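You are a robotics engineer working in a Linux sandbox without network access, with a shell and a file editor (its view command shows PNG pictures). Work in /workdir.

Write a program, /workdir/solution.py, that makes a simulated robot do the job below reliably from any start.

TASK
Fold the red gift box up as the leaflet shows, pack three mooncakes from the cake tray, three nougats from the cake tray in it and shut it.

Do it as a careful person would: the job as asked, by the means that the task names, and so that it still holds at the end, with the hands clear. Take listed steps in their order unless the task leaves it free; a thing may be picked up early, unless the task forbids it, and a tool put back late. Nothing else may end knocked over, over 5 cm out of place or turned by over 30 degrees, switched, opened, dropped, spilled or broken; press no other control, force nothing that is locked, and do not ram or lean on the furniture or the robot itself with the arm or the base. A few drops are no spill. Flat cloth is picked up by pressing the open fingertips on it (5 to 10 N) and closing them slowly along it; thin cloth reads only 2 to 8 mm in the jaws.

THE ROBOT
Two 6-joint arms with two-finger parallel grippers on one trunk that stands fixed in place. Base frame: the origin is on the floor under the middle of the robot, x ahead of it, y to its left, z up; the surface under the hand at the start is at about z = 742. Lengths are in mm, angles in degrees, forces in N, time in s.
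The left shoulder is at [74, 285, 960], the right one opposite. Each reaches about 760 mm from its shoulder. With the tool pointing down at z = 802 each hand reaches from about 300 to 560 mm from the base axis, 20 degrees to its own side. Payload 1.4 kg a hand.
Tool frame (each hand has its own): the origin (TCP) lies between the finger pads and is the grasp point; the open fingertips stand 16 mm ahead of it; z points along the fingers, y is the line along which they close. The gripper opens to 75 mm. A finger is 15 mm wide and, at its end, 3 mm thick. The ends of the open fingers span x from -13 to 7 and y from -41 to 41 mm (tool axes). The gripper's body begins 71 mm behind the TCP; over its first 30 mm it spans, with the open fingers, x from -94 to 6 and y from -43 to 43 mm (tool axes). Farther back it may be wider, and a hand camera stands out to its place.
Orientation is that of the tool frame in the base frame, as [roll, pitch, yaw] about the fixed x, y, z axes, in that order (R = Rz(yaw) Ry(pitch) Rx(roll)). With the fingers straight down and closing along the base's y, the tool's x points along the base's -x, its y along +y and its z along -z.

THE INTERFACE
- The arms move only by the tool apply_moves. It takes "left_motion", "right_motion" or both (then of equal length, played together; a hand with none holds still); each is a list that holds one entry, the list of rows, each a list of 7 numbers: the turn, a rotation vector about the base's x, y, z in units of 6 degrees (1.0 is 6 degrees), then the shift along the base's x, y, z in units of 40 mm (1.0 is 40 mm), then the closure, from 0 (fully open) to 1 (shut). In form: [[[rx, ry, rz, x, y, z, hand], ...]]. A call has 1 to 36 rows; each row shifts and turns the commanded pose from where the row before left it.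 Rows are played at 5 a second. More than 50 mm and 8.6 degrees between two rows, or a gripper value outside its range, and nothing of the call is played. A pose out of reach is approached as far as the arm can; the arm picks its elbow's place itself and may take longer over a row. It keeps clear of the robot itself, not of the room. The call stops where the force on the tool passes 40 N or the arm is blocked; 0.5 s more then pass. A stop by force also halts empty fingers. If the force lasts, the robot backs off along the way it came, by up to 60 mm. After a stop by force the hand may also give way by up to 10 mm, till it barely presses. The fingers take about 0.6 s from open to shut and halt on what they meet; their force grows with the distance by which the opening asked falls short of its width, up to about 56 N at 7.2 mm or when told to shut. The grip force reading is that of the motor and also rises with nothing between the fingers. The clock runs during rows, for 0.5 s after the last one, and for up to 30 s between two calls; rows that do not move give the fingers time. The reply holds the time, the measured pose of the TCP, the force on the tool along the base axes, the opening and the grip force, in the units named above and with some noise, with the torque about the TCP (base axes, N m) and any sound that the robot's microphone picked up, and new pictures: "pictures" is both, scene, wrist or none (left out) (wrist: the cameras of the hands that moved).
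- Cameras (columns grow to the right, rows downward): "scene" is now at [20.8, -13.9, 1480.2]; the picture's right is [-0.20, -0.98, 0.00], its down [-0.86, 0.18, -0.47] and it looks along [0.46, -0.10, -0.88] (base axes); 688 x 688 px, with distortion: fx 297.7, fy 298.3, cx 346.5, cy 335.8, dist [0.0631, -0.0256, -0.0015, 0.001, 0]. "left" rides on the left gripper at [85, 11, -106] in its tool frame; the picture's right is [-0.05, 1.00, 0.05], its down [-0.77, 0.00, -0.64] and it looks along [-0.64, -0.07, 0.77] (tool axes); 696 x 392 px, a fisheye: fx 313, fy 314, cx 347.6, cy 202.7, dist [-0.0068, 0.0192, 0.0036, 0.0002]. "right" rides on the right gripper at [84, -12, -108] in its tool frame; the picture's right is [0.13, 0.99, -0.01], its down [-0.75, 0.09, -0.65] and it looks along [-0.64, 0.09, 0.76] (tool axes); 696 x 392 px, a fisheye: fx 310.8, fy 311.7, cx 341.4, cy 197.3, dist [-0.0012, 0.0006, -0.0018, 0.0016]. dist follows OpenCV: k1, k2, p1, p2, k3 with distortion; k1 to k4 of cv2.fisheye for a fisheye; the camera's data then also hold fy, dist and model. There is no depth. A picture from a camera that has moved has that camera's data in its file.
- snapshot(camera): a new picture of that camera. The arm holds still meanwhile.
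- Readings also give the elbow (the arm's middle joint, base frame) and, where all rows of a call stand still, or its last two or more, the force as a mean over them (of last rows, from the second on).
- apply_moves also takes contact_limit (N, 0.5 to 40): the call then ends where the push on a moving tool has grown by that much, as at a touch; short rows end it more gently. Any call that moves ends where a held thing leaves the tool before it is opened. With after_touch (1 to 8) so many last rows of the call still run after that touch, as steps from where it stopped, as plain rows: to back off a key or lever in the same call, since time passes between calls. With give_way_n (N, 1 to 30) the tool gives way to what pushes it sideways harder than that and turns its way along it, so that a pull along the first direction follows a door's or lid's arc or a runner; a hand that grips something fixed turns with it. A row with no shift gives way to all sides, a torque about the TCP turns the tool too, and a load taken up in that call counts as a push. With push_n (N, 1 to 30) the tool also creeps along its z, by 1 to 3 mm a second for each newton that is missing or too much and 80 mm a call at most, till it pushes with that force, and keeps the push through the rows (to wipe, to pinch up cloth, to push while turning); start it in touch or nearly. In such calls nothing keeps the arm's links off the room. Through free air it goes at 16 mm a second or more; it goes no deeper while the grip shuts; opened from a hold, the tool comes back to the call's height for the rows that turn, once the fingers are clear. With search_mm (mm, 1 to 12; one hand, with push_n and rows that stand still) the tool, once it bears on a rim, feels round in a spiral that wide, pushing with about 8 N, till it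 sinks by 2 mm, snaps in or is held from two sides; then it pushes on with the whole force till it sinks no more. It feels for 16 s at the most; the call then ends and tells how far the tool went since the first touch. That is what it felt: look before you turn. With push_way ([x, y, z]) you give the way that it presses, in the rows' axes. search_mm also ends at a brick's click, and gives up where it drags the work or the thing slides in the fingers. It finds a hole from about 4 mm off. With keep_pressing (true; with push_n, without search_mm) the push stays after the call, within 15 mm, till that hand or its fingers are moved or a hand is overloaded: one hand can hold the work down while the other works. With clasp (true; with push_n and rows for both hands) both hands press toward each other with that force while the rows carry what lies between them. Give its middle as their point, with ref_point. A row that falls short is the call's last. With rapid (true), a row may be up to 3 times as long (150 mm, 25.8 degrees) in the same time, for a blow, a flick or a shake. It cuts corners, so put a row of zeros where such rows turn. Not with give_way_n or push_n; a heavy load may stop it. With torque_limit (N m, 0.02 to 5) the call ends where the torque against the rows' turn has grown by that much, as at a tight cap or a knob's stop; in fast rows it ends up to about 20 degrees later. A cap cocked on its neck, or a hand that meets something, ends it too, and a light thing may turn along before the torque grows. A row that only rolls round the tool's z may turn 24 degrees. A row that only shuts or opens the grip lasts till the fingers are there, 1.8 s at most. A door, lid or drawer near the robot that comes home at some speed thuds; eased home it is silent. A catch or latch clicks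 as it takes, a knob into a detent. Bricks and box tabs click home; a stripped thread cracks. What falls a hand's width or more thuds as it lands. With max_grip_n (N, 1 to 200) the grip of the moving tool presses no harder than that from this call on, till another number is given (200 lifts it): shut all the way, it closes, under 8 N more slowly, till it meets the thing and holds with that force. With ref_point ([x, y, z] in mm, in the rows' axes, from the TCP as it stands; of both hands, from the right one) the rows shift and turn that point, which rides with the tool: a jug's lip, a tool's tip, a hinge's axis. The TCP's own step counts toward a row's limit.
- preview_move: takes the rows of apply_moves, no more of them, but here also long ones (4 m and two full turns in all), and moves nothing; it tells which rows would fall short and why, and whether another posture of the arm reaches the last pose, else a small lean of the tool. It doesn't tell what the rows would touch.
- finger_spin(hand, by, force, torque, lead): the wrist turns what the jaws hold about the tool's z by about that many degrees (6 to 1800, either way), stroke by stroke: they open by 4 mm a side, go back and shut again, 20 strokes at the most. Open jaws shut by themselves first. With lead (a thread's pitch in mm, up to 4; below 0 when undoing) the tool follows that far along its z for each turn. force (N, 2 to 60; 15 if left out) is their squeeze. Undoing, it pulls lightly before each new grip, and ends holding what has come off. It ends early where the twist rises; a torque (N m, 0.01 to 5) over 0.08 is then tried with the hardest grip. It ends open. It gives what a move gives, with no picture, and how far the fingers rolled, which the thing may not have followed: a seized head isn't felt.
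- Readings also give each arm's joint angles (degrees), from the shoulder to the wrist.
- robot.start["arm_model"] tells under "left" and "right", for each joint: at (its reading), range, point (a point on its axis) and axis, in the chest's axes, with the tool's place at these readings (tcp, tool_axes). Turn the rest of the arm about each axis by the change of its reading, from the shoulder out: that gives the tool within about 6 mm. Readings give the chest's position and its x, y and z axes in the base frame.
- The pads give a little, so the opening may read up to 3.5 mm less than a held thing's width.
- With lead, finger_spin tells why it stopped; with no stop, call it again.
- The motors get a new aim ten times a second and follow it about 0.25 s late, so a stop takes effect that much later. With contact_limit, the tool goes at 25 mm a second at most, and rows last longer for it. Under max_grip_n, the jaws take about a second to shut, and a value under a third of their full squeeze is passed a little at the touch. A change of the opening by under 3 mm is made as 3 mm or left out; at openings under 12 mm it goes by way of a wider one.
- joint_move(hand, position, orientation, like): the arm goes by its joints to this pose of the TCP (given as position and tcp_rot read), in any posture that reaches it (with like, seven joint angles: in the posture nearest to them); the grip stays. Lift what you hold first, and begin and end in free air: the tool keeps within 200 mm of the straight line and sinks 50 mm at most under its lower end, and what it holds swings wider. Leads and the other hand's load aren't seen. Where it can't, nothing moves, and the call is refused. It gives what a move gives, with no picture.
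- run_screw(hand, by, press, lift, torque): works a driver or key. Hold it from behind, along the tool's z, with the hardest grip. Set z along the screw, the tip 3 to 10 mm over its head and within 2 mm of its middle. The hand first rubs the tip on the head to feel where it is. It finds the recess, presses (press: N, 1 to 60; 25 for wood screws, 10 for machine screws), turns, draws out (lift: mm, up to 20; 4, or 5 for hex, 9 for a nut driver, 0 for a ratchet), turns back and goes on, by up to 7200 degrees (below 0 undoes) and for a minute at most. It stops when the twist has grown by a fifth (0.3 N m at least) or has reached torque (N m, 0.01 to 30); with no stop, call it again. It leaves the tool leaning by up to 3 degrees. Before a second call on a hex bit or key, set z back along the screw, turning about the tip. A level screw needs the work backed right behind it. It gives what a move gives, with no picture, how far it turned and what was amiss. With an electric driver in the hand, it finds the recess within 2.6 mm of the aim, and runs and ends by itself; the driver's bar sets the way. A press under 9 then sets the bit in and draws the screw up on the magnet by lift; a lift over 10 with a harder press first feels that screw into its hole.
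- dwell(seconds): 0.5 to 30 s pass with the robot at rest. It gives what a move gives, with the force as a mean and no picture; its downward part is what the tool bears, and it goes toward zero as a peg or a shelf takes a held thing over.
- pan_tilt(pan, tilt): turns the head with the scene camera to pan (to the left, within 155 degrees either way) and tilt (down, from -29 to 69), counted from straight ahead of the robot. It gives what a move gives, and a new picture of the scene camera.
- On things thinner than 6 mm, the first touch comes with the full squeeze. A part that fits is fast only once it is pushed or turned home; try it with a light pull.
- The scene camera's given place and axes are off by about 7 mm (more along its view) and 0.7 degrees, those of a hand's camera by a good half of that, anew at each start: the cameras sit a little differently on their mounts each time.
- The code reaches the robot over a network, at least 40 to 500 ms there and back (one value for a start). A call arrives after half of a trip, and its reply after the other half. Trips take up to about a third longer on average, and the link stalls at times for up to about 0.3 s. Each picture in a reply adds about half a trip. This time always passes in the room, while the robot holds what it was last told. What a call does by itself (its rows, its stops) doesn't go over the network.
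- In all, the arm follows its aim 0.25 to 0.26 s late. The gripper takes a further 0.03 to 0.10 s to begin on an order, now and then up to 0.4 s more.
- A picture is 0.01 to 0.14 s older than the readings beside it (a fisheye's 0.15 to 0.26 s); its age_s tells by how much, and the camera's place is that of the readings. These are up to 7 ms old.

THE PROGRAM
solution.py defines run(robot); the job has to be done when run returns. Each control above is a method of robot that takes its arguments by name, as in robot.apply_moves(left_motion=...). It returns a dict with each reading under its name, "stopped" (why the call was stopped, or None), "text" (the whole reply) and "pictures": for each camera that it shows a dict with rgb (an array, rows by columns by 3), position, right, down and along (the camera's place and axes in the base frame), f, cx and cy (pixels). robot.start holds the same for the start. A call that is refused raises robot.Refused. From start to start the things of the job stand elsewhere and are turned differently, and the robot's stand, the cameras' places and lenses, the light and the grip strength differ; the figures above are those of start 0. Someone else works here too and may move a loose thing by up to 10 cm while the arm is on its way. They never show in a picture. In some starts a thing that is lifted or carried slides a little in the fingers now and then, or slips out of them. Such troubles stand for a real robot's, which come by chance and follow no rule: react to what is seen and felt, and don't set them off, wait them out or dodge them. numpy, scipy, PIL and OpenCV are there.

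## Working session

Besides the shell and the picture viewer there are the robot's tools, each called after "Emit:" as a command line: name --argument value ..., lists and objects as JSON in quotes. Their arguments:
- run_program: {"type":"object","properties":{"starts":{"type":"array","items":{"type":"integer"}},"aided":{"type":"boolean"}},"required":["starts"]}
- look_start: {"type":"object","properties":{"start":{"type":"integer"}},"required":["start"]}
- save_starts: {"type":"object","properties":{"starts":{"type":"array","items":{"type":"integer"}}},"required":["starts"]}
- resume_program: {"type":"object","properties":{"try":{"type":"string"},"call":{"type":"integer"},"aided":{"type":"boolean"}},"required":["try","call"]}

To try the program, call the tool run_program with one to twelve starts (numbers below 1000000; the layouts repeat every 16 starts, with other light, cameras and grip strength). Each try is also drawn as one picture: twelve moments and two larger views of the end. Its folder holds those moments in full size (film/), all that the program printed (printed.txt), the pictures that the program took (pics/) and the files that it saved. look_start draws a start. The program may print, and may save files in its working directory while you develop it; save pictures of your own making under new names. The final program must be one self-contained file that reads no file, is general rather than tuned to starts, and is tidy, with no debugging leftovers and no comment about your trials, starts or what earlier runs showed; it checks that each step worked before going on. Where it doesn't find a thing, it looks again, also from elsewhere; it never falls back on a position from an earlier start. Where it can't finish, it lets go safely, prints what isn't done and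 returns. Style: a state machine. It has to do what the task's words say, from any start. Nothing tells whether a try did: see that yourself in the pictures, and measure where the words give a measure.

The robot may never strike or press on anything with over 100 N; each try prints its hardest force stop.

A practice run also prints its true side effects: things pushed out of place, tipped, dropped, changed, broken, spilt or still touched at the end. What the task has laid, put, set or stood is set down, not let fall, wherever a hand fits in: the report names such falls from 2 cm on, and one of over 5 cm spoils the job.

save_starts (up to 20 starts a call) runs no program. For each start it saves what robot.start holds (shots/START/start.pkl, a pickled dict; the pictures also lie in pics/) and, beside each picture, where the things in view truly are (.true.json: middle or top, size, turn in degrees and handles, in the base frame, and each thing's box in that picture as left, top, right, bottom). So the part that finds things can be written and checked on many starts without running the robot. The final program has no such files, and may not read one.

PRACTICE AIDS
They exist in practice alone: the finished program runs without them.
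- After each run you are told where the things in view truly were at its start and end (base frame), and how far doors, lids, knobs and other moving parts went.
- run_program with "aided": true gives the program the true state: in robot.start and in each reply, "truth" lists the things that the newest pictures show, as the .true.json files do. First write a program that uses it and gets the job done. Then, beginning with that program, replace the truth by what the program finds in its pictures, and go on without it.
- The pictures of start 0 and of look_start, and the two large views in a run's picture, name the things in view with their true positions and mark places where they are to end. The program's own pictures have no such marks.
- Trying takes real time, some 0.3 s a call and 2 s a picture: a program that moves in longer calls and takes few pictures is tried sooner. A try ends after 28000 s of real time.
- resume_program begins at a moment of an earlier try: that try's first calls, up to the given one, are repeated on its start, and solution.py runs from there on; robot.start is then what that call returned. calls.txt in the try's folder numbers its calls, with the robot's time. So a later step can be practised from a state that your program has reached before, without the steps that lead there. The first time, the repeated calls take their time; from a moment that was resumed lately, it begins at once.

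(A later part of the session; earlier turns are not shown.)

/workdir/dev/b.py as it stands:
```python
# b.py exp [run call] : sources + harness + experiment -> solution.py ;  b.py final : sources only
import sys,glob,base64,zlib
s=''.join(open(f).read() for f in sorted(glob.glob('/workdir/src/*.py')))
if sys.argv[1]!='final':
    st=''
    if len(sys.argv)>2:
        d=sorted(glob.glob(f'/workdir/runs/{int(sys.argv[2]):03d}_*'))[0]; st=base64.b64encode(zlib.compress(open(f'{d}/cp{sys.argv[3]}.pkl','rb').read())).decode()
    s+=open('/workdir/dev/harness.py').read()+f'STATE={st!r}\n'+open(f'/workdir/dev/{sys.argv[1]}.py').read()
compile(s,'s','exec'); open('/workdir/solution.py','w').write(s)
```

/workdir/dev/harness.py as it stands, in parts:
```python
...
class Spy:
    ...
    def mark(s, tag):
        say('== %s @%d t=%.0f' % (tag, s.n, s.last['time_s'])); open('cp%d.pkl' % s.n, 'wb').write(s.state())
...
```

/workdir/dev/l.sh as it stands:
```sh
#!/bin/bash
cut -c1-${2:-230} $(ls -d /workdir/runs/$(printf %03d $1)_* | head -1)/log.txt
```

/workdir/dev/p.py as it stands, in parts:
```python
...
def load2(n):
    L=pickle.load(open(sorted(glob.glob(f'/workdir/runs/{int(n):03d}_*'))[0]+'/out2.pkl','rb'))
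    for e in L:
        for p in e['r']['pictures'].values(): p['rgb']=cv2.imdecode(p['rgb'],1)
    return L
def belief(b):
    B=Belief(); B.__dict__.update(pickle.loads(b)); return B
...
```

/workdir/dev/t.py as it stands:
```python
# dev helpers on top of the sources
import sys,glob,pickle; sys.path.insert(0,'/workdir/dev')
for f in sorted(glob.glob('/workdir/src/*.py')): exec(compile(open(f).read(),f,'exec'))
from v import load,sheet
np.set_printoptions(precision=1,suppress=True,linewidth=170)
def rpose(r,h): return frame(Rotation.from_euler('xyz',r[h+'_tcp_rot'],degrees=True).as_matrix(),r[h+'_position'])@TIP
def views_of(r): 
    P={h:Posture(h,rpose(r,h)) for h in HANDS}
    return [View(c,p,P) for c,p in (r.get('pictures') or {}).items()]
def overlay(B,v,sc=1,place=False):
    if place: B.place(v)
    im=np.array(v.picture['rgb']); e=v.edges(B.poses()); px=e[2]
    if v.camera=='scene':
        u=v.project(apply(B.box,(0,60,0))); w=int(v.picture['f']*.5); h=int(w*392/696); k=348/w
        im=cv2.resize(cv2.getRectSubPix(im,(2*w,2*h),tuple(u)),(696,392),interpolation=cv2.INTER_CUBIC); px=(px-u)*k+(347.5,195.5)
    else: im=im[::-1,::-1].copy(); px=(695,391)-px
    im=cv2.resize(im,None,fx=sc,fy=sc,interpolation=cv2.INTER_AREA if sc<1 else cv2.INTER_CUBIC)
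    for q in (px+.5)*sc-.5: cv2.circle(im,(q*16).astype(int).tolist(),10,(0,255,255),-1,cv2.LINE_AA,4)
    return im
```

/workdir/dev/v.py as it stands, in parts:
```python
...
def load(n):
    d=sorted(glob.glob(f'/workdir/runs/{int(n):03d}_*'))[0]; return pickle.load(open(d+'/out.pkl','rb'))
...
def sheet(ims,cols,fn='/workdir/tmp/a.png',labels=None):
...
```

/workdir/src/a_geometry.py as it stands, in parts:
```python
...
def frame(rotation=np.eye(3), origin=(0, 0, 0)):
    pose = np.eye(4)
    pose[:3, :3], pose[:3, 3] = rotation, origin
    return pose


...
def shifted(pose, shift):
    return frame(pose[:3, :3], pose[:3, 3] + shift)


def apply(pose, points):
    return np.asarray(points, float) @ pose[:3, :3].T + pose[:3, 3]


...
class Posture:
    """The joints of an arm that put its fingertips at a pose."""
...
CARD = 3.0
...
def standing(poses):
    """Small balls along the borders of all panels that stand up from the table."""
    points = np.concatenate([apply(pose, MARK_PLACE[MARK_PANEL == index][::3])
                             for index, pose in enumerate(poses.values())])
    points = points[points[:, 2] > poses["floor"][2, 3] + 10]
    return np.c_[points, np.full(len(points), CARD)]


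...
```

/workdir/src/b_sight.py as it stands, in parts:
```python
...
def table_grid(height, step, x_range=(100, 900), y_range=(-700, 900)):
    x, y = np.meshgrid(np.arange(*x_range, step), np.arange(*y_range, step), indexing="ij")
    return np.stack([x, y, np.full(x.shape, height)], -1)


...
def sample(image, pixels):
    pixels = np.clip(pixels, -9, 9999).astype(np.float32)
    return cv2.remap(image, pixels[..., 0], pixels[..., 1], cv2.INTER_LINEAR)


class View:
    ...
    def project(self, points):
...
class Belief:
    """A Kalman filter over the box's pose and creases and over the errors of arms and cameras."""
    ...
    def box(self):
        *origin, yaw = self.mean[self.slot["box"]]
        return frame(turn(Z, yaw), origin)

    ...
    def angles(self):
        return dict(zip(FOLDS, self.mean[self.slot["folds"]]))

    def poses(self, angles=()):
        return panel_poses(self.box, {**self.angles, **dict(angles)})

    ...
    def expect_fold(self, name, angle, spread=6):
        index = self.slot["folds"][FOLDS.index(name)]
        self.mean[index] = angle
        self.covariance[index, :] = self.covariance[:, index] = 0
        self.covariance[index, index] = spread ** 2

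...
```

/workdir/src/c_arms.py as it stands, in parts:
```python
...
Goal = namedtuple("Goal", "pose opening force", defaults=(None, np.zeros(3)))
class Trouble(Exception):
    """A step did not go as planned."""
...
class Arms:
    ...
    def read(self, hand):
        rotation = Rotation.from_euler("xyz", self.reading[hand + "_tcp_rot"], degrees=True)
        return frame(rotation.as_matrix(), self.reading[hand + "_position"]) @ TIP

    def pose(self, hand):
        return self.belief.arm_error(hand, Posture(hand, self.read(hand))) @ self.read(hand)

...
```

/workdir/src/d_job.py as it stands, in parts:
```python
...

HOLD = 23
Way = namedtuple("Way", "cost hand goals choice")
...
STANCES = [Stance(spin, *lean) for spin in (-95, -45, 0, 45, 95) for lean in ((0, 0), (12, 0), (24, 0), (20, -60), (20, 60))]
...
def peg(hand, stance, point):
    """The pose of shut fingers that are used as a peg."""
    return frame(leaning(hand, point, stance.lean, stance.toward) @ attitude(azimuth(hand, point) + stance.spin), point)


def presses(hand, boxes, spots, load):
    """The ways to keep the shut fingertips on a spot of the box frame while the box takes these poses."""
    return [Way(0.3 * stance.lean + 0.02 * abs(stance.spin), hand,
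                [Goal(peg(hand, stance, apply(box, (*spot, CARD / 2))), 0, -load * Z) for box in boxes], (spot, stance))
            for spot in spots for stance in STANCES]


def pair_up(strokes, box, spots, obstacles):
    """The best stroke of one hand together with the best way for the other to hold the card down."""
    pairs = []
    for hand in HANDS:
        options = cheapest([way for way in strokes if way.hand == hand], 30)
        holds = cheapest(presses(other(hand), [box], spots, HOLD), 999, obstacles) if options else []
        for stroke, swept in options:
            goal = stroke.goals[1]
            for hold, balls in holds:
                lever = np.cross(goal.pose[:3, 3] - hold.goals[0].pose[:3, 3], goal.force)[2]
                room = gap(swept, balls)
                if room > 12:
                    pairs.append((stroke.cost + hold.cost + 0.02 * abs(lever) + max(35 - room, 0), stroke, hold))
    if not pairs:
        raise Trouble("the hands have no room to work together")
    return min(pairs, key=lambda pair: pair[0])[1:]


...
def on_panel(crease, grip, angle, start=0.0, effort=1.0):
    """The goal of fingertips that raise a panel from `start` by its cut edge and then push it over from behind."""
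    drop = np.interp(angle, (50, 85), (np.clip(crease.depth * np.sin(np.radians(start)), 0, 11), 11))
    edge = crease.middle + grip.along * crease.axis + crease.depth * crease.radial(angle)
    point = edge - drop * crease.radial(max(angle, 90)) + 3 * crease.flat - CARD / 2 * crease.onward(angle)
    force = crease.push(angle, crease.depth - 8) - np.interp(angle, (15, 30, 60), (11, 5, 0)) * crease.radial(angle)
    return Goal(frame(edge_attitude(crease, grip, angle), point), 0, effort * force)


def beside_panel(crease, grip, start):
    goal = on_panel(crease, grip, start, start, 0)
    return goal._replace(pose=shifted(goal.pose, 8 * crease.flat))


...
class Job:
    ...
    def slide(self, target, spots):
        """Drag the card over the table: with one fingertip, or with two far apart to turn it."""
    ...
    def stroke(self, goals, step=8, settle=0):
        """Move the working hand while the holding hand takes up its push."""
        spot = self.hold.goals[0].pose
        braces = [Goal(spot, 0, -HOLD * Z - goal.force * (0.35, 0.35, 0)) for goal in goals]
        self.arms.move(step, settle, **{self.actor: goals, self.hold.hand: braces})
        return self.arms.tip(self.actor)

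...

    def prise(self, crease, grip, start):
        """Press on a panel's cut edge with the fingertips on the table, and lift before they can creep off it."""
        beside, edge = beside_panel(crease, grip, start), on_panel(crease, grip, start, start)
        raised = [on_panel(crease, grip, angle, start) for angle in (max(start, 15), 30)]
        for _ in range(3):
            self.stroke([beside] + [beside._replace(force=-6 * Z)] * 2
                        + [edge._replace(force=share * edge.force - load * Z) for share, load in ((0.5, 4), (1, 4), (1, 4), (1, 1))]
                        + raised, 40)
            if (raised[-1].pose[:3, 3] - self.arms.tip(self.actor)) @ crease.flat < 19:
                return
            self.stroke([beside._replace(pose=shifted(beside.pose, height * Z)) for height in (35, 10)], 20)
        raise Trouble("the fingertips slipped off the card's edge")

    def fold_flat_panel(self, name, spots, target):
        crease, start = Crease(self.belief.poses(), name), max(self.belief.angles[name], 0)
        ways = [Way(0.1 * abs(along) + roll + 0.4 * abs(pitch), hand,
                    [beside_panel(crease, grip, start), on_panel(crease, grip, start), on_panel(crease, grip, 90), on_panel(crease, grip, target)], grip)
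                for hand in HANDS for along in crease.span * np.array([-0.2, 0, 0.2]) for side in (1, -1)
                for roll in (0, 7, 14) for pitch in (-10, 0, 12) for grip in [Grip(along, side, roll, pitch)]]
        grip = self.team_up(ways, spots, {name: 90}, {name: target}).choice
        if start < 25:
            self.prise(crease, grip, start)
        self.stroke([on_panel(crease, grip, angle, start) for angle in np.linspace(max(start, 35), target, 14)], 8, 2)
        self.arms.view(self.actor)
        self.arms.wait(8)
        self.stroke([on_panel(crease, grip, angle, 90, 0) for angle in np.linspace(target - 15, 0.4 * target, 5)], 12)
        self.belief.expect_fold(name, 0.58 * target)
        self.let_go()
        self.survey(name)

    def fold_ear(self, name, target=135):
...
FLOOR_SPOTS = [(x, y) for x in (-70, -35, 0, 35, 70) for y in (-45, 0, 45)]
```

```bash
cd /workdir && dev/l.sh 37 | grep -v 'w75'
```

```text
   plan left [34, 1, 0, -10] 7 hold (70, 0) (0, 24, 0) 7
#28 l[-167.6 32.8 13.9] F(-1 -0 1) w0 r[69.2 -0.7 18.1] F(-6 -6 -1) w0
#29 r[65.5 -9.4 -6.4] F(-0 1 20) w0
#30 l[-151.8 40.4 4.6] F(-1 -0 2) w0 r[71.7 4.4 1.7] F(6 6 3) w0 !stops so far: 1, the hardest at 40 N !stopped in row 12 (right hand): the force on the tool passed its limit at 40 N (the readings are from after the stop); the com
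place(force=-6 * Z)] * 2
    ~~~~~~~~~~~^^^^^^^^^^^^^^^^^^^^^^^^^^^^^^^^^^^^^^^^^^^^^^^
                + [edge._replace(force=share * edge.force - load * Z) for share, load in ((0.5, 4), (1, 4), (1, 4), (1, 1))]
                ^^^^^^^^^^^^^^^^^^^^^^^^^^^^^^^^^^^^^^^^^^^^^^^^^^^^^^^^^^^^^^^^^^^^^^^^^^^^^^^^^^^^^^^^^^^^^^^^^^^^^^^^^^^^
                + raised, 40)
                ^^^^^^^^^^^^^
  File "solution.py", line 845, in stroke
    self.arms.move(step, settle, **{self.actor: goals, self.hold.hand: braces})
    ~~~~~~~~~~~~~~^^^^^^^^^^^^^^^^^^^^^^^^^^^^^^^^^^^^^^^^^^^^^^^^^^^^^^^^^^^^^
  File "solution.py", line 604, in move
    raise Trouble(self.reading["stopped"] or "a hand fell short of its goal")
<run_path>.Trouble: stopped in row 12 (right hand): the force on the tool passed its limit at 40 N (the readings are from after the stop); the commanded pose is now the measured one

== end @30 t=75
```

```bash
cd /workdir && python - <<'E'
p='/workdir/src/d_job.py'; s=open(p).read()
s=s.replace("HOLD = 23","HOLD = 18").replace("(11, 5, 0)","(9.5, 4, 0)")
a=s.index('        raised = [on_panel'); b=s.index('            self.stroke([beside._replace(pose')
s=s[:a]+'''        raised = [on_panel(crease, grip, angle, start) for angle in (max(start, 18), 30)]
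        approach = [beside] + [beside._replace(force=-6 * Z)] * 2 + [edge._replace(force=edge.force - 4 * Z)] * 3
        for _ in range(3):
            if all((goals[-1].pose[:3, 3] - self.stroke(goals, 40)) @ crease.flat < slack
                   for goals, slack in ((approach, 25), (raised, 18))):
                return
'''+s[b:]
s=s.replace('''    return [Way(0.3 * stance.lean + 0.02 * abs(stance.spin), hand,
                [Goal(peg(hand, stance, apply(box, (*spot, CARD / 2))), 0, -load * Z) for box in boxes], (spot, stance))
            for spot in spots for stance in STANCES]
''','''    ways = []
    for spot in spots:
        for stance in STANCES:
            goals = [Goal(peg(hand, stance, apply(box, (*spot, CARD / 2))), 0, -load * Z) for box in boxes]
            stretch = max(60 - Posture(hand, goals[0].pose).angles[2], 0)  # a stretched arm misreads forces
            ways.append(Way(0.3 * stance.lean + 0.02 * abs(stance.spin) + 0.02 * load * stretch, hand, goals, (spot, stance)))
    return ways
''')
open(p,'w').write(s)
E
cat > tmp/q.py <<'E'
exec(open('/workdir/dev/p.py').read())
L=load2(37)
for e in L[-2:]: print(e['r']['right_joint angles'],len(e['args']['right_motion'][0]))
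E
python tmp/q.py; python dev/b.py e3 22 27 && python dev/fake.py | grep -c UNRE
```

```text
[46.7, 71.1, 0.0, 43.9, 39.4, 87.2, 0.8] 16
[46.8, 71.0, 0.0, 43.0, 37.3, 86.7, 0.7] 12
0
```

Emit:
resume_program --try "022_start0" --call 27 --aided true

```text
start 0: the program ran to its end; ended at 87 s after 11 calls; force stops 0; side effects: gift is still touched; picture: runs/038_start0/film.png
truly, at the start (base frame, mm): red gift box middle [425.0, 126.0, 744.0], turned -20.0 degrees; mooncake middle [471.0, -344.0, 756.0], turned 10.0 degrees; red gift box inside top [425.0, 128.0, 745.0], turned -20.0 degrees; mooncake middle [358.0, -272.0, 756.0], turned 133.0 degrees; mooncake middle [450.0, -170.0, 756.0], turned 145.0 degrees; nougat middle [388.0, -363.0, 756.0], turned 123.0 degrees; nougat middle [361.0, -186.0, 756.0], turned -17.0 degrees; nougat middle [459.0, -262.0, 756.0], turned 31.0 degrees; red gift box left front ear middle [265.0, 66.0, 744.0], turned to -0.0 degrees (shut 90.0, open 0.0); cake tray middle [414.0, -260.0, 749.0], turned -167.0 degrees; red gift box wall top middle [375.0, -8.0, 744.0], turned to -0.0 degrees (shut 90.0, open 0.0); red gift box inner wall middle [364.0, -35.0, 744.0], turned to -0.0 degrees (shut 90.0, open 0.0); red gift box front wall middle [385.0, 20.0, 744.0], turned to -0.0 degrees (shut 90.0, open 0.0); red gift box left side middle [305.0, 171.0, 744.0], turned to 0.0 degrees (shut 90.0, open 0.0); red gift box right front ear middle [505.0, -24.0, 744.0], turned to 0.0 degrees (shut 90.0, open 0.0); red gift box left back ear middle [344.0, 276.0, 744.0], turned to 0.0 degrees (shut 90.0, open 0.0)
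truly, at the end (base frame, mm): red gift box middle [393.0, 135.0, 744.0], turned -6.0 degrees; mooncake middle [471.0, -344.0, 756.0], turned 10.0 degrees; red gift box inside top [393.0, 137.0, 745.0], turned -6.0 degrees; mooncake middle [358.0, -272.0, 756.0], turned 133.0 degrees; mooncake middle [450.0, -170.0, 756.0], turned 145.0 degrees; nougat middle [388.0, -363.0, 756.0], turned 123.0 degrees; nougat middle [361.0, -186.0, 756.0], turned -17.0 degrees; nougat middle [459.0, -262.0, 756.0], turned 31.0 degrees; red gift box left side middle [266.0, 149.0, 744.0], turned to 0.0 degrees (shut 90.0, open 0.0); red gift box right side middle [521.0, 121.0, 744.0], turned to 0.0 degrees (shut 90.0, open 0.0); red gift box left back ear middle [279.0, 261.0, 744.0], turned to 0.0 degrees (shut 90.0, open 0.0); red gift box right front ear middle [508.0, 9.0, 744.0], turned to 0.0 degrees (shut 90.0, open 0.0); red gift box front wall middle [381.0, 23.0, 744.0], turned to 0.0 degrees (shut 90.0, open 0.0); red gift box right back ear middle [533.0, 233.0, 744.0], turned to 0.0 degrees (shut 90.0, open 0.0); red gift box back wall middle [406.0, 248.0, 744.0], turned to 0.0 degrees (shut 90.0, open 0.0); red gift box wall top middle [377.0, -7.0, 744.0], turned to -0.0 degrees (shut 90.0, open 0.0)
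truly, parts that move: red gift box left front ear turns from 90 (shut) to 0 (open) degrees: -0 at the start, -0 to -0 on the way, 0 at the end; red gift box wall top turns from 90 (shut) to 0 (open) degrees: -0 at the start, -0 to -0 on the way, -0 at the end; red gift box inner wall turns from 90 (shut) to 0 (open) degrees: -0 at the start, -0 to -0 on the way, 0 at the end; red gift box front wall turns from 90 (shut) to 0 (open) degrees: -0 at the start, -0 to -0 on the way, 0 at the end; red gift box left side turns from 90 (shut) to 0 (open) degrees: 0 at the start, 0 to 0 on the way, 0 at the end; red gift box right front ear turns from 90 (shut) to 0 (open) degrees: 0 at the start, 0 to 0 on the way, 0 at the end; red gift box left back ear turns from 90 (shut) to 0 (open) degrees: 0 at the start, 0 to 0 on the way, 0 at the end; red gift box left lid wing turns from 90 (shut) to 0 (open) degrees: 0 at the start, 0 to 0 on the way, 0 at the end
```

```bash
cd /workdir && dev/l.sh 38 | grep -v 'w75'
```

```text
   plan left [34, 1, 0, -10] 7 hold (70, 0) (0, 24, 0) 13
#28 l[-168.3 33.0 13.9] F(-0 -0 1) w0 r[69.7 -0.8 18.3] F(-4 -3 -1) w0
#29 r[67.0 -6.5 -3.6] F(-1 0 17) w0
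#30 l[-160.8 39.7 -5.4] F(-17 10 18) w0 r[62.1 -5.7 -5.1] F(5 3 16) w0
#31 l[-119.1 29.6 29.2] F(-3 -0 2) w0 r[64.2 -5.5 -4.3] F(1 1 17) w0
#32 l[-166.2 32.4 8.8] F(0 0 3) w0 r[65.8 -7.2 -3.8] F(2 2 18) w0
#33 l[-160.6 41.0 -4.9] F(-16 10 18) w0 r[61.9 -6.0 -5.3] F(4 3 16) w0 rgb=(394, 135, 744, -6, 0)
#34 l[-120.9 31.8 28.4] F(3 0 -2) w0 r[63.9 -5.3 -4.1] F(1 -0 18) w0 rgb=(393, 135, 744, -6, 0)
#35 l[-167.4 33.5 9.6] F(-1 0 2) w0 r[65.0 -6.8 -4.2] F(2 2 18) w0
#36 l[-160.2 40.4 -4.6] F(-17 7 10) w0 r[61.7 -6.0 -5.2] F(6 4 16) w0
#37 l[-117.8 31.8 29.6] F(1 -0 -3) w0 r[63.0 -6.1 -4.1] F(3 1 17) w0
#38 l[-164.9 32.4 8.9] F(0 -0 2) w0 r[65.9 -7.0 -3.3] F(-0 -0 17) w0
Traceback (most recent call last):
  File "solution.py", line 956, in run
    try: main(j)
         ~~~~^^^
  File "solution.py", line 966, in main
    j.fold_flat_panel(n,FLOOR_SPOTS,132); SPY.mark(n)
    ~~~~~~~~~~~~~~~~~^^^^^^^^^^^^^^^^^^^
  File "solution.py", line 876, in fold_flat_panel
    self.prise(crease, grip, start)
    ~~~~~~~~~~^^^^^^^^^^^^^^^^^^^^^
  File "solution.py", line 866, in prise
    raise Trouble("the fingertips slipped off the card's edge")
<run_path>.Trouble: the fingertips slipped off the card's edge

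== end @38 t=87
```

```bash
cd /workdir
cat > tmp/q.py <<'E'
exec(open('/workdir/dev/t.py').read())
ims=[]
for k in range(16):
    r=pickle.load(open(f'shots/{k}/start.pkl','rb')); v=[v for v in views_of(r) if v.camera=='scene'][0]
    g=table_grid(740,3.6,(120,900),(-700,900)); im=sample(np.asarray(v.picture['rgb']),v.project(g))
    for x in (200,400,600): im[int((x-120)/3.6),::4]=(0,0,255)
    for y in (-300,0,300,600): im[::4,int((y+700)/3.6)]=(0,0,255)
    ims.append(im[::-1,::-1].copy())
sheet(ims,4,labels=[str(k) for k in range(16)])
E
python tmp/q.py
```

```text
(no output)
```

View /workdir/tmp/a.png

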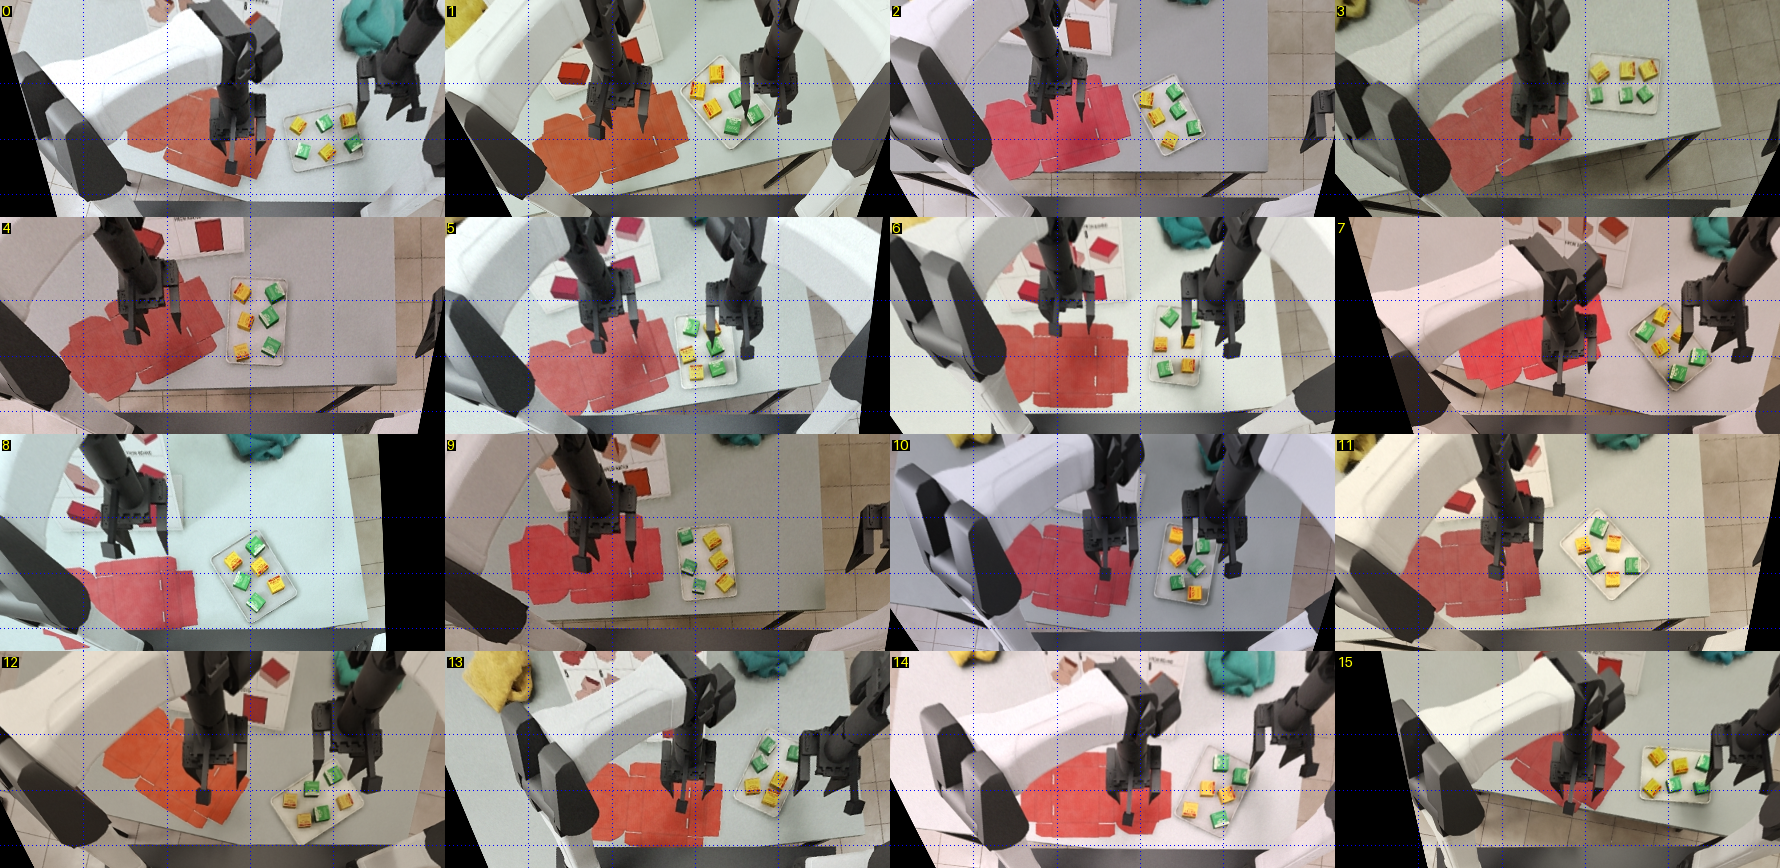

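```bash
cd /workdir && cat > dev/feas.py <<'E'
exec(open('/workdir/dev/t.py').read())
say=lambda *a:0
class Stop(Exception): pass
def tu(self,strokes,spots,*states):
    ob=np.concatenate([standing(self.belief.poses(s)) for s in ({},*states)])
    raise Stop(pair_up(strokes,self.belief.box,spots,ob))
Job.team_up=tu
def cost(op,x,y,yaw,ang):
    j=Job.__new__(Job); B=j.belief=Belief(); B.mean[:4]=x,y,742,yaw
    for k,v in ang.items(): B.expect_fold(k,v)
    try: op(j)
    except Stop as e: s,h=e.args[0]; return '%s%2.0f+%-2.0f'%(s.hand[0],s.cost,h.cost)
    except Trouble: return '  --  '
def table(name,op,ang,xs,ys,yaws=(0,)):
    print(name,'rows x',xs,'cols y',ys,'yaws',yaws)
    for x in xs: print('  ',' | '.join(' '.join(cost(op,x,y,w,ang) for y in ys) for w in yaws))
E
cat > tmp/q.py <<'E'
exec(open('/workdir/dev/feas.py').read())
xs=(380,420,460,500); ys=(140,80,20)
table('ls',lambda j:j.fold_flat_panel('left side',FLOOR_SPOTS,132),{},xs,ys,(-15,15))
table('rs',lambda j:j.fold_flat_panel('right side',FLOOR_SPOTS,132),{'left side':77},xs,ys,(-15,15))
E
time python tmp/q.py
```

```text
ls rows x (380, 420, 460, 500) cols y (140, 80, 20) yaws (-15, 15)
   l 4+9  l 7+7  l13+7  | r10+2  r13+6  r13+6 
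   l 0+9  l 8+8  l 5+7  | r 5+6  r 5+6  r 5+6 
   l 4+9  l 4+7  l12+7  | r 8+6  r 5+6  r 5+10
   l 7+12 l 4+17 l 8+8  |   --   r 5+12 r21+6 
rs rows x (380, 420, 460, 500) cols y (140, 80, 20) yaws (-15, 15)
   l 7+8  l 8+8  r 8+9  | l 5+9  l 5+9  l 8+8 
   l10+9  l14+9  l25+11 | l12+9  l12+8  l15+8 
   l26+9    --     --   | l19+9  l22+9  l32+12
     --     --     --   | l37+12   --     --  
real	0m50.641s
user	0m50.761s
sys	0m0.044s
```

```bash
cd /workdir && cat > dev/e3.py <<'E'
def to(j,x,y): j.slide(frame(j.belief.box[:3,:3],(x,y,j.belief.box[2,3])),[(0,40)])
def main(j):
    for n,x in (('left side',440),('right side',385)):
        to(j,x,110); j.fold_flat_panel(n,FLOOR_SPOTS,132); SPY.mark(n)
    for n in ('left front ear','right front ear','left back ear','right back ear'):
        j.fold_ear(n); SPY.mark(n)
E
python dev/b.py e3 22 27 && python dev/fake.py | tail -2
```

```text
== end @113 t=0
```

Emit:
resume_program --try "022_start0" --call 27 --aided true

```text
start 0: the program ran to its end; ended at 163 s after 46 calls; force stops 0; side effects: gift is still touched; picture: runs/039_start0/film.png
truly, at the start (base frame, mm): red gift box middle [425.0, 126.0, 744.0], turned -20.0 degrees; mooncake middle [471.0, -344.0, 756.0], turned 10.0 degrees; red gift box inside top [425.0, 128.0, 745.0], turned -20.0 degrees; mooncake middle [358.0, -272.0, 756.0], turned 133.0 degrees; mooncake middle [450.0, -170.0, 756.0], turned 145.0 degrees; nougat middle [388.0, -363.0, 756.0], turned 123.0 degrees; nougat middle [361.0, -186.0, 756.0], turned -17.0 degrees; nougat middle [459.0, -262.0, 756.0], turned 31.0 degrees; red gift box left front ear middle [265.0, 66.0, 744.0], turned to -0.0 degrees (shut 90.0, open 0.0); cake tray middle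 [414.0, -260.0, 749.0], turned -167.0 degrees; red gift box wall top middle [375.0, -8.0, 744.0], turned to -0.0 degrees (shut 90.0, open 0.0); red gift box inner wall middle [364.0, -35.0, 744.0], turned to -0.0 degrees (shut 90.0, open 0.0); red gift box front wall middle [385.0, 20.0, 744.0], turned to -0.0 degrees (shut 90.0, open 0.0); red gift box left side middle [305.0, 171.0, 744.0], turned to 0.0 degrees (shut 90.0, open 0.0); red gift box right front ear middle [505.0, -24.0, 744.0], turned to 0.0 degrees (shut 90.0, open 0.0); red gift box left back ear middle [344.0, 276.0, 744.0], turned to 0.0 degrees (shut 90.0, open 0.0)
truly, at the end (base frame, mm): red gift box middle [383.0, 118.0, 744.0], turned -1.0 degrees; mooncake middle [471.0, -344.0, 756.0], turned 10.0 degrees; red gift box inside top [383.0, 120.0, 745.0], turned -1.0 degrees; mooncake middle [358.0, -272.0, 756.0], turned 133.0 degrees; mooncake middle [450.0, -170.0, 756.0], turned 145.0 degrees; nougat middle [388.0, -363.0, 756.0], turned 123.0 degrees; nougat middle [361.0, -186.0, 756.0], turned -17.0 degrees; nougat middle [459.0, -262.0, 756.0], turned 31.0 degrees; red gift box right side middle [511.0, 115.0, 744.0], turned to 1.2 degrees (shut 90.0, open 0.0); red gift box left side middle [255.0, 120.0, 744.0], turned to 0.0 degrees (shut 90.0, open 0.0); red gift box right back ear middle [513.0, 228.0, 744.0], turned to 0.1 degrees (shut 90.0, open 0.0); red gift box right front ear middle [509.0, 3.0, 744.0], turned to 0.0 degrees (shut 90.0, open 0.0); red gift box left front ear middle [253.0, 8.0, 744.0], turned to 0.1 degrees (shut 90.0, open 0.0); red gift box front wall middle [381.0, 5.0, 744.0], turned to 0.0 degrees (shut 90.0, open 0.0); red gift box left back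 ear middle [257.0, 233.0, 744.0], turned to 0.1 degrees (shut 90.0, open 0.0); red gift box back wall middle [385.0, 231.0, 744.0], turned to 0.0 degrees (shut 90.0, open 0.0)
truly, parts that move: red gift box left front ear turns from 90 (shut) to 0 (open) degrees: -0 at the start, -0 to 0.1 on the way, 0.1 at the end; red gift box wall top turns from 90 (shut) to 0 (open) degrees: -0 at the start, -0 to -0 on the way, -0 at the end; red gift box inner wall turns from 90 (shut) to 0 (open) degrees: -0 at the start, -0 to -0 on the way, -0 at the end; red gift box front wall turns from 90 (shut) to 0 (open) degrees: -0 at the start, -0 to 0.1 on the way, 0 at the end; red gift box left side turns from 90 (shut) to 0 (open) degrees: 0 at the start, 0 to 0.8 on the way, 0 at the end; red gift box right front ear turns from 90 (shut) to 0 (open) degrees: 0 at the start, 0 to 0 on the way, 0 at the end; red gift box left back ear turns from 90 (shut) to 0 (open) degrees: 0 at the start, 0 to 0.1 on the way, 0.1 at the end; red gift box left lid wing turns from 90 (shut) to 0 (open) degrees: 0 at the start, 0 to 0 on the way, 0 at the end
```

```bash
cd /workdir && dev/l.sh 39 | grep -v 'w75$'
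```

```text
   slide [('left', ((0, 40), Stance(spin=0, lean=0, toward=0)))]
#28 l[1.1 40.5 16.0] F(-1 -0 1) w0
#29 l[54.5 26.1 1.0] F(-6 3 8) w0 rgb=(436, 121, 744, -5, 0)
#30 l[54.6 27.2 1.3] F(2 -1 10) w0
#31 l[55.2 26.8 21.5] F(7 -2 -2) w0
   fit s1.00 l0.99 r0.99 [435.3 110.1 742.7  -5.9] 
   plan right [-34, 1, 0, 12] 8 hold (70, 45) (95, 20, -60) 8
#36 l[72.5 45.0 19.1] F(-2 0 1) w0 r[-166.5 -33.2 15.4] F(0 -1 1) w0
#37 l[68.4 47.9 -1.1] F(1 -1 22) w0
#38 l[65.7 47.7 -2.5] F(5 -1 21) w0 r[-148.5 -40.2 -0.5] F(-12 -5 4) w0 rgb=(439, 120, 744, -4, 0)
#39 l[67.1 48.9 -2.4] F(0 -1 22) w0 r[-131.5 -29.3 27.6] F(-1 -0 -2) w0 rgb=(440, 119, 744, -4, 0) ls=1
#40 l[69.5 48.5 -1.3] F(-2 -0 23) w0 r[-165.2 -32.8 12.0] F(1 3 1) w0
#41 l[67.5 49.3 -2.8] F(3 -1 21) w0 r[-142.1 -35.3 -0.3] F(-9 -1 4) w0 rgb=(444, 116, 744, -1, 0) ls=0
#42 l[68.1 48.8 -2.3] F(0 -1 21) w0 r[-129.4 -28.5 27.3] F(2 5 -3) w0
#43 l[71.5 49.6 -0.9] F(-2 -1 22) w0 r[-164.0 -33.5 10.6] F(0 0 2) w0
#44 l[68.1 49.4 -2.5] F(6 -1 20) w0 r[-140.9 -36.1 -0.3] F(-10 -3 3) w0 rgb=(446, 115, 744, 0, 0)
#45 l[68.8 49.7 -2.4] F(3 -1 20) w0 r[-133.3 -27.7 27.0] F(4 6 -1) w0
#46 l[68.8 49.5 -2.4] F(2 -0 21) w0 r[-60.3 -33.3 31.4] F(-4 -3 0) w0
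#49 l[71.4 48.8 -1.4] F(-2 0 23) w0 r[-138.9 -34.8 30.0] F(3 3 -1) w0
#50 l[71.0 47.8 13.3] F(2 -0 -2) w0
   scan left side 24.0
   fit s1.00 l1.00 r0.99 [443.1 104.9 742.6  -1. ] ls=6(0)
== left side @54 t=122
   slide [('left', ((0, 40), Stance(spin=0, lean=0, toward=0)))]
#55 l[0.7 43.4 20.7] F(1 0 0) w0
#56 l[-51.6 40.9 1.3] F(7 -1 12) w0 rgb=(396, 117, 744, -2, 0)
#57 l[-56.8 42.3 0.9] F(7 -2 12) w0 rgb=(391, 118, 744, -2, 0)
#58 l[-57.2 42.8 17.6] F(1 -0 -2) w0
   fit s1.00 l0.95 r0.98 [388.5 108.8 742.7  -2.8] 
   plan left [0, -1, 0, -10] 9 hold (-70, 0) (45, 12, 0) 4
#63 l[164.6 0.3 16.3] F(6 -2 -1) w0 r[-70.6 -1.2 15.2] F(-1 -3 0) w0
#64 r[-73.7 -4.4 -1.4] F(1 4 17) w0
#65 l[148.4 0.4 -1.8] F(14 1 6) w0 r[-71.5 -5.4 -1.0] F(-4 4 19) w0 rgb=(387, 118, 744, -2, 0)
#66 l[122.8 0.2 20.6] F(3 0 -2) w0 r[-73.1 -5.0 -1.5] F(-2 2 18) w0
#67 l[166.4 -1.6 8.0] F(0 -1 2) w0 r[-74.4 -5.5 -1.6] F(1 2 19) w0
#68 l[147.4 -1.1 -2.1] F(11 0 5) w0 r[-71.7 -5.8 -1.1] F(-4 4 18) w0 rgb=(386, 118, 744, -2, 0)
#69 l[122.9 1.7 19.8] F(9 -2 -2) w0 r[-73.4 -5.6 -1.6] F(-4 1 20) w0
#70 l[167.1 0.1 9.2] F(0 -0 1) w0 r[-75.1 -5.6 -1.5] F(-1 -1 17) w0
#71 l[146.8 0.5 -1.6] F(14 -1 5) w0 r[-72.1 -5.9 -0.9] F(-4 4 18) w0 rgb=(386, 118, 744, -1, 0)
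#72 l[122.3 3.3 22.4] F(5 -1 -0) w0 r[-74.6 -6.3 -1.2] F(-3 1 18) w0 rgb=(383, 118, 744, -1, 0) rs=1
#73 l[166.1 -0.5 8.2] F(-9 1 1) w0 r[-76.4 -6.5 -1.8] F(-1 -0 19) w0
Traceback (most recent call last):
  File "solution.py", line 956, in run
    try: main(j)
         ~~~~^^^
  File "solution.py", line 967, in main
    to(j,x,110); j.fold_flat_panel(n,FLOOR_SPOTS,132); SPY.mark(n)
                 ~~~~~~~~~~~~~~~~~^^^^^^^^^^^^^^^^^^^
  File "solution.py", line 876, in fold_flat_panel
    self.prise(crease, grip, start)
    ~~~~~~~~~~^^^^^^^^^^^^^^^^^^^^^
  File "solution.py", line 866, in prise
    raise Trouble("the fingertips slipped off the card's edge")
<run_path>.Trouble: the fingertips slipped off the card's edge

== end @73 t=163
```

```bash
cd /workdir && python - <<'E'
p='/workdir/src/d_job.py'; s=open(p).read()
s=s.replace("[on_panel(crease, grip, angle, start) for angle in (max(start, 18), 30)]","[on_panel(crease, grip, max(start, 15), start)]").replace("(raised, 18)","(raised, 25)")
s=s.replace("np.linspace(max(start, 35), target, 14)","np.linspace(max(start, 22), target, 15)").replace("if start < 25:","if start < 15:")
s=s.replace("0.02 * abs(lever)","0.04 * abs(lever)")
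open(p,'w').write(s)
E
python dev/b.py e3 22 27 && python dev/fake.py | tail -2
```

```text
== end @113 t=0
```

Emit:
resume_program --try "022_start0" --call 27 --aided true

```text
start 0: the program ran to its end; ended at 136 s after 30 calls; force stops 0; side effects: the hand isn't clear of gift; picture: runs/040_start0/film.png
truly, at the start (base frame, mm): red gift box middle [425.0, 126.0, 744.0], turned -20.0 degrees; mooncake middle [471.0, -344.0, 756.0], turned 10.0 degrees; red gift box inside top [425.0, 128.0, 745.0], turned -20.0 degrees; mooncake middle [358.0, -272.0, 756.0], turned 133.0 degrees; mooncake middle [450.0, -170.0, 756.0], turned 145.0 degrees; nougat middle [388.0, -363.0, 756.0], turned 123.0 degrees; nougat middle [361.0, -186.0, 756.0], turned -17.0 degrees; nougat middle [459.0, -262.0, 756.0], turned 31.0 degrees; red gift box left front ear middle [265.0, 66.0, 744.0], turned to -0.0 degrees (shut 90.0, open 0.0); cake tray middle [414.0, -260.0, 749.0], turned -167.0 degrees; red gift box wall top middle [375.0, -8.0, 744.0], turned to -0.0 degrees (shut 90.0, open 0.0); red gift box inner wall middle [364.0, -35.0, 744.0], turned to -0.0 degrees (shut 90.0, open 0.0); red gift box front wall middle [385.0, 20.0, 744.0], turned to -0.0 degrees (shut 90.0, open 0.0); red gift box left side middle [305.0, 171.0, 744.0], turned to 0.0 degrees (shut 90.0, open 0.0); red gift box right front ear middle [505.0, -24.0, 744.0], turned to 0.0 degrees (shut 90.0, open 0.0); red gift box left back ear middle [344.0, 276.0, 744.0], turned to 0.0 degrees (shut 90.0, open 0.0)
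truly, at the end (base frame, mm): red gift box middle [385.0, 124.0, 744.0], turned -6.0 degrees; mooncake middle [471.0, -344.0, 756.0], turned 10.0 degrees; red gift box inside top [385.0, 125.0, 745.0], turned -6.0 degrees; mooncake middle [358.0, -272.0, 756.0], turned 133.0 degrees; mooncake middle [450.0, -170.0, 756.0], turned 145.0 degrees; nougat middle [388.0, -363.0, 756.0], turned 123.0 degrees; nougat middle [361.0, -186.0, 756.0], turned -17.0 degrees; nougat middle [459.0, -262.0, 756.0], turned 31.0 degrees; red gift box right side middle [512.0, 110.0, 744.0], turned to 0.0 degrees (shut 90.0, open 0.0); red gift box left side middle [258.0, 138.0, 744.0], turned to 0.0 degrees (shut 90.0, open 0.0); red gift box right back ear middle [525.0, 221.0, 744.0], turned to 0.0 degrees (shut 90.0, open 0.0); red gift box right front ear middle [500.0, -2.0, 744.0], turned to 0.0 degrees (shut 90.0, open 0.0); red gift box left front ear middle [245.0, 26.0, 744.0], turned to 0.0 degrees (shut 90.0, open 0.0); red gift box left back ear middle [270.0, 250.0, 744.0], turned to 0.0 degrees (shut 90.0, open 0.0); red gift box front wall middle [373.0, 11.0, 744.0], turned to 0.0 degrees (shut 90.0, open 0.0); red gift box back wall middle [398.0, 236.0, 744.0], turned to -0.0 degrees (shut 90.0, open 0.0)
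truly, parts that move: red gift box left front ear turns from 90 (shut) to 0 (open) degrees: -0 at the start, -0 to -0 on the way, 0 at the end; red gift box wall top turns from 90 (shut) to 0 (open) degrees: -0 at the start, -0 to -0 on the way, 0 at the end; red gift box inner wall turns from 90 (shut) to 0 (open) degrees: -0 at the start, -0 to -0 on the way, 0 at the end; red gift box front wall turns from 90 (shut) to 0 (open) degrees: -0 at the start, -0 to -0 on the way, 0 at the end; red gift box left side turns from 90 (shut) to 0 (open) degrees: 0 at the start, 0 to 8.7 on the way, 0 at the end; red gift box right front ear turns from 90 (shut) to 0 (open) degrees: 0 at the start, 0 to 0 on the way, 0 at the end; red gift box left back ear turns from 90 (shut) to 0 (open) degrees: 0 at the start, 0 to 0 on the way, 0 at the end; red gift box left lid wing turns from 90 (shut) to 0 (open) degrees: 0 at the start, 0 to 0 on the way, 0 at the end
```

```bash
cd /workdir && dev/l.sh 40 | grep -v 'w75$\|~~' | tail -n +6
```

```text
   fit s1.00 l0.99 r1.00 [436.7 109.5 742.7  -5.8] 
   plan right [0, 1, 0, 12] 5 hold (70, 45) (95, 20, -60) 8
#36 l[72.8 45.2 19.4] F(-1 0 1) w0 r[-165.9 0.7 15.8] F(-1 -3 1) w0
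#37 l[69.0 47.9 -1.1] F(1 -0 22) w0
#38 l[65.3 47.1 -2.5] F(5 -1 21) w0 r[-149.7 -4.3 -0.8] F(-15 -4 5) w0
#39 l[65.6 47.5 -2.7] F(5 -1 21) w0 r[-148.3 -4.2 8.7] F(-13 -6 -2) w0 rgb=(439, 120, 744, -5, 0) ls=9
#40 l[67.0 48.6 -2.4] F(-1 -2 23) w0 r[-60.4 1.0 31.7] F(-4 -5 1) w0 rgb=(440, 119, 744, -4, 0) ls=0
#43 l[69.1 48.5 -1.6] F(-0 -1 22) w0 r[-137.9 -1.1 30.2] F(-1 -3 -0) w0
#44 l[69.5 47.0 12.8] F(0 -1 -1) w0
   scan left side 8.0
   fit s1.00 l0.98 r1.00 [437.9 109.  742.6  -5.1] ls=3(-0)
== left side @48 t=113
   slide [('left', ((0, 40), Stance(spin=0, lean=0, toward=0)))]
#49 l[2.1 37.3 18.1] F(-0 0 1) w0
#50 l[-46.6 34.3 1.0] F(7 -1 12) w0 rgb=(396, 122, 744, -6, 0)
#51 l[-56.8 35.6 1.5] F(7 -2 10) w0 rgb=(386, 124, 744, -6, 0)
#52 l[-57.7 37.2 21.3] F(1 -0 -2) w0 rgb=(385, 124, 744, -6, 0)
   fit s1.00 l0.99 r1.00 [383.2 114.4 742.7  -7.2] 
   plan left [0, -1, 0, -10] 6 hold (-70, 0) (45, 12, 0) 4
#57 l[164.9 0.6 18.3] F(-3 -0 1) w0 r[-69.4 1.5 16.9] F(-1 -3 1) w0 !left hand out of reach, approached as far as the arm can: row 33 (row 33: the arm would meet the other arm; short by 4.0 mm and 0.0 degrees)
e
  File "solution.py", line 840, in team_up
    self.arms.travel(self.headroom, **{way.hand: Goal(shifted(way.goals[0].pose, 15 * Z), way.goals[0].opening)
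                                       for way in (stroke, self.hold)})
                                       ^^^^^^^^^^^^^^^^^^^^^^^^^^^^^^^^
  File "solution.py", line 639, in travel
    self.move(48, 1, **{hand: [routes[hand][step[hand]] for step in timings[i, j][1]] for hand in goals})
  File "solution.py", line 604, in move
    raise Trouble(self.reading["stopped"] or "a hand fell short of its goal")
<run_path>.Trouble: a hand fell short of its goal

== end @57 t=136
```

```bash
cd /workdir
python - <<'E'
p='/workdir/src/d_job.py'; s=open(p).read()
a=s.index('    def prise('); b=s.index('    def fold_flat_panel(')
s=s[:a]+'''    def bite(self, crease, grip, start):
        """Set the fingertips on the table beside a panel and press them against its cut edge."""
        beside, edge = beside_panel(crease, grip, start), on_panel(crease, grip, start, start)
        self.stroke([beside] + [beside._replace(force=-6 * Z)] * 2 + [edge._replace(force=edge.force - 4 * Z)] * 3, 40)

    def prise(self, crease, grip):
        """Jerk a flat panel ajar, before the fingertips can creep off its cut edge."""
        raised, beside = on_panel(crease, grip, 15), beside_panel(crease, grip, 0)
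        for _ in range(3):
            self.bite(crease, grip, 0)
            held = (raised.pose[:3, 3] - self.stroke([raised], 40)) @ crease.flat < 25
            self.stroke([beside._replace(pose=shifted(beside.pose, 13 * Z))], 25)
            if held:
                return
        raise Trouble("the fingertips slipped off the card's edge")

'''+s[b:]
s=s.replace('''        if start < 15:
            self.prise(crease, grip, start)
        self.stroke([on_panel(crease, grip, angle, start) for angle in np.linspace(max(start, 22), target, 15)], 8, 2)
''','''        if start < 25:
            self.prise(crease, grip)
            start = AJAR
            self.bite(crease, grip, start)
        self.stroke([on_panel(crease, grip, angle, start) for angle in np.linspace(start + 10, target, 12)], 40, 2)
''')
s=s.replace("HOLD = 18","HOLD = 18\nAJAR = 10").replace("(15, 30, 60), (9.5, 4, 0)","(20, 40, 65), (9.5, 4, 0)")
s=s.replace("if room > 12:","if room > 20:").replace("max(35 - room, 0), stroke","max(45 - room, 0), stroke")
open(p,'w').write(s)
E
cat > dev/e3.py <<'E'
def to(j,x,y): j.slide(frame(j.belief.box[:3,:3],(x,y,j.belief.box[2,3])),[(0,40)])
def main(j):
    j.fold_flat_panel('right side',FLOOR_SPOTS+[(-120,y) for y in (-45,0,45)],132); SPY.mark('rs')
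    to(j,440,100); j.fold_flat_panel('left side',FLOOR_SPOTS,132); SPY.mark('ls')
    for n in ('left front ear','right front ear','left back ear','right back ear'):
        j.fold_ear(n); SPY.mark(n)
E
python dev/b.py e3 22 27 && python dev/fake.py | tail -2
```

```text
== end @109 t=0
```

Emit:
resume_program --try "022_start0" --call 27 --aided true

```text
start 0: the program ran to its end; ended at 96 s after 12 calls; force stops 0; side effects: none; picture: runs/041_start0/film.png
truly, at the start (base frame, mm): red gift box middle [425.0, 126.0, 744.0], turned -20.0 degrees; mooncake middle [471.0, -344.0, 756.0], turned 10.0 degrees; red gift box inside top [425.0, 128.0, 745.0], turned -20.0 degrees; mooncake middle [358.0, -272.0, 756.0], turned 133.0 degrees; mooncake middle [450.0, -170.0, 756.0], turned 145.0 degrees; nougat middle [388.0, -363.0, 756.0], turned 123.0 degrees; nougat middle [361.0, -186.0, 756.0], turned -17.0 degrees; nougat middle [459.0, -262.0, 756.0], turned 31.0 degrees; red gift box left front ear middle [265.0, 66.0, 744.0], turned to -0.0 degrees (shut 90.0, open 0.0); cake tray middle [414.0, -260.0, 749.0], turned -167.0 degrees; red gift box wall top middle [375.0, -8.0, 744.0], turned to -0.0 degrees (shut 90.0, open 0.0); red gift box inner wall middle [364.0, -35.0, 744.0], turned to -0.0 degrees (shut 90.0, open 0.0); red gift box front wall middle [385.0, 20.0, 744.0], turned to -0.0 degrees (shut 90.0, open 0.0); red gift box left side middle [305.0, 171.0, 744.0], turned to 0.0 degrees (shut 90.0, open 0.0); red gift box right front ear middle [505.0, -24.0, 744.0], turned to 0.0 degrees (shut 90.0, open 0.0); red gift box left back ear middle [344.0, 276.0, 744.0], turned to 0.0 degrees (shut 90.0, open 0.0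)
truly, at the end (base frame, mm): red gift box middle [386.0, 136.0, 744.0], turned -6.0 degrees; mooncake middle [471.0, -344.0, 756.0], turned 10.0 degrees; red gift box inside top [386.0, 138.0, 745.0], turned -6.0 degrees; mooncake middle [358.0, -272.0, 756.0], turned 133.0 degrees; mooncake middle [450.0, -170.0, 756.0], turned 145.0 degrees; nougat middle [388.0, -363.0, 756.0], turned 123.0 degrees; nougat middle [459.0, -262.0, 756.0], turned 31.0 degrees; red gift box left side middle [258.0, 149.0, 744.0], turned to -0.0 degrees (shut 90.0, open 0.0); red gift box right side middle [514.0, 123.0, 744.0], turned to 0.8 degrees (shut 90.0, open 0.0); red gift box left front ear middle [247.0, 37.0, 744.0], turned to 0.1 degrees (shut 90.0, open 0.0); red gift box left back ear middle [270.0, 261.0, 744.0], turned to 0.4 degrees (shut 90.0, open 0.0); red gift box right back ear middle [525.0, 235.0, 744.0], turned to -0.0 degrees (shut 90.0, open 0.0); red gift box right front ear middle [502.0, 11.0, 744.0], turned to -0.0 degrees (shut 90.0, open 0.0); red gift box front wall middle [375.0, 23.0, 744.0], turned to 0.5 degrees (shut 90.0, open 0.0); red gift box back wall middle [397.0, 249.0, 744.0], turned to -0.0 degrees (shut 90.0, open 0.0); red gift box wall top middle [372.0, -6.0, 744.0], turned to -0.0 degrees (shut 90.0, open 0.0)
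truly, parts that move: red gift box left front ear turns from 90 (shut) to 0 (open) degrees: -0 at the start, -0 to 0.1 on the way, 0.1 at the end; red gift box wall top turns from 90 (shut) to 0 (open) degrees: -0 at the start, -0 to -0 on the way, -0 at the end; red gift box inner wall turns from 90 (shut) to 0 (open) degrees: -0 at the start, -0 to -0 on the way, 0 at the end; red gift box front wall turns from 90 (shut) to 0 (open) degrees: -0 at the start, -0 to 1.7 on the way, 0.5 at the end; red gift box left side turns from 90 (shut) to 0 (open) degrees: 0 at the start, 0 to 7.9 on the way, -0 at the end; red gift box right front ear turns from 90 (shut) to 0 (open) degrees: 0 at the start, 0 to 0 on the way, -0 at the end; red gift box left back ear turns from 90 (shut) to 0 (open) degrees: 0 at the start, 0 to 0.4 on the way, 0.4 at the end; red gift box left lid wing turns from 90 (shut) to 0 (open) degrees: 0 at the start, 0 to 0 on the way, 0 at the end
```

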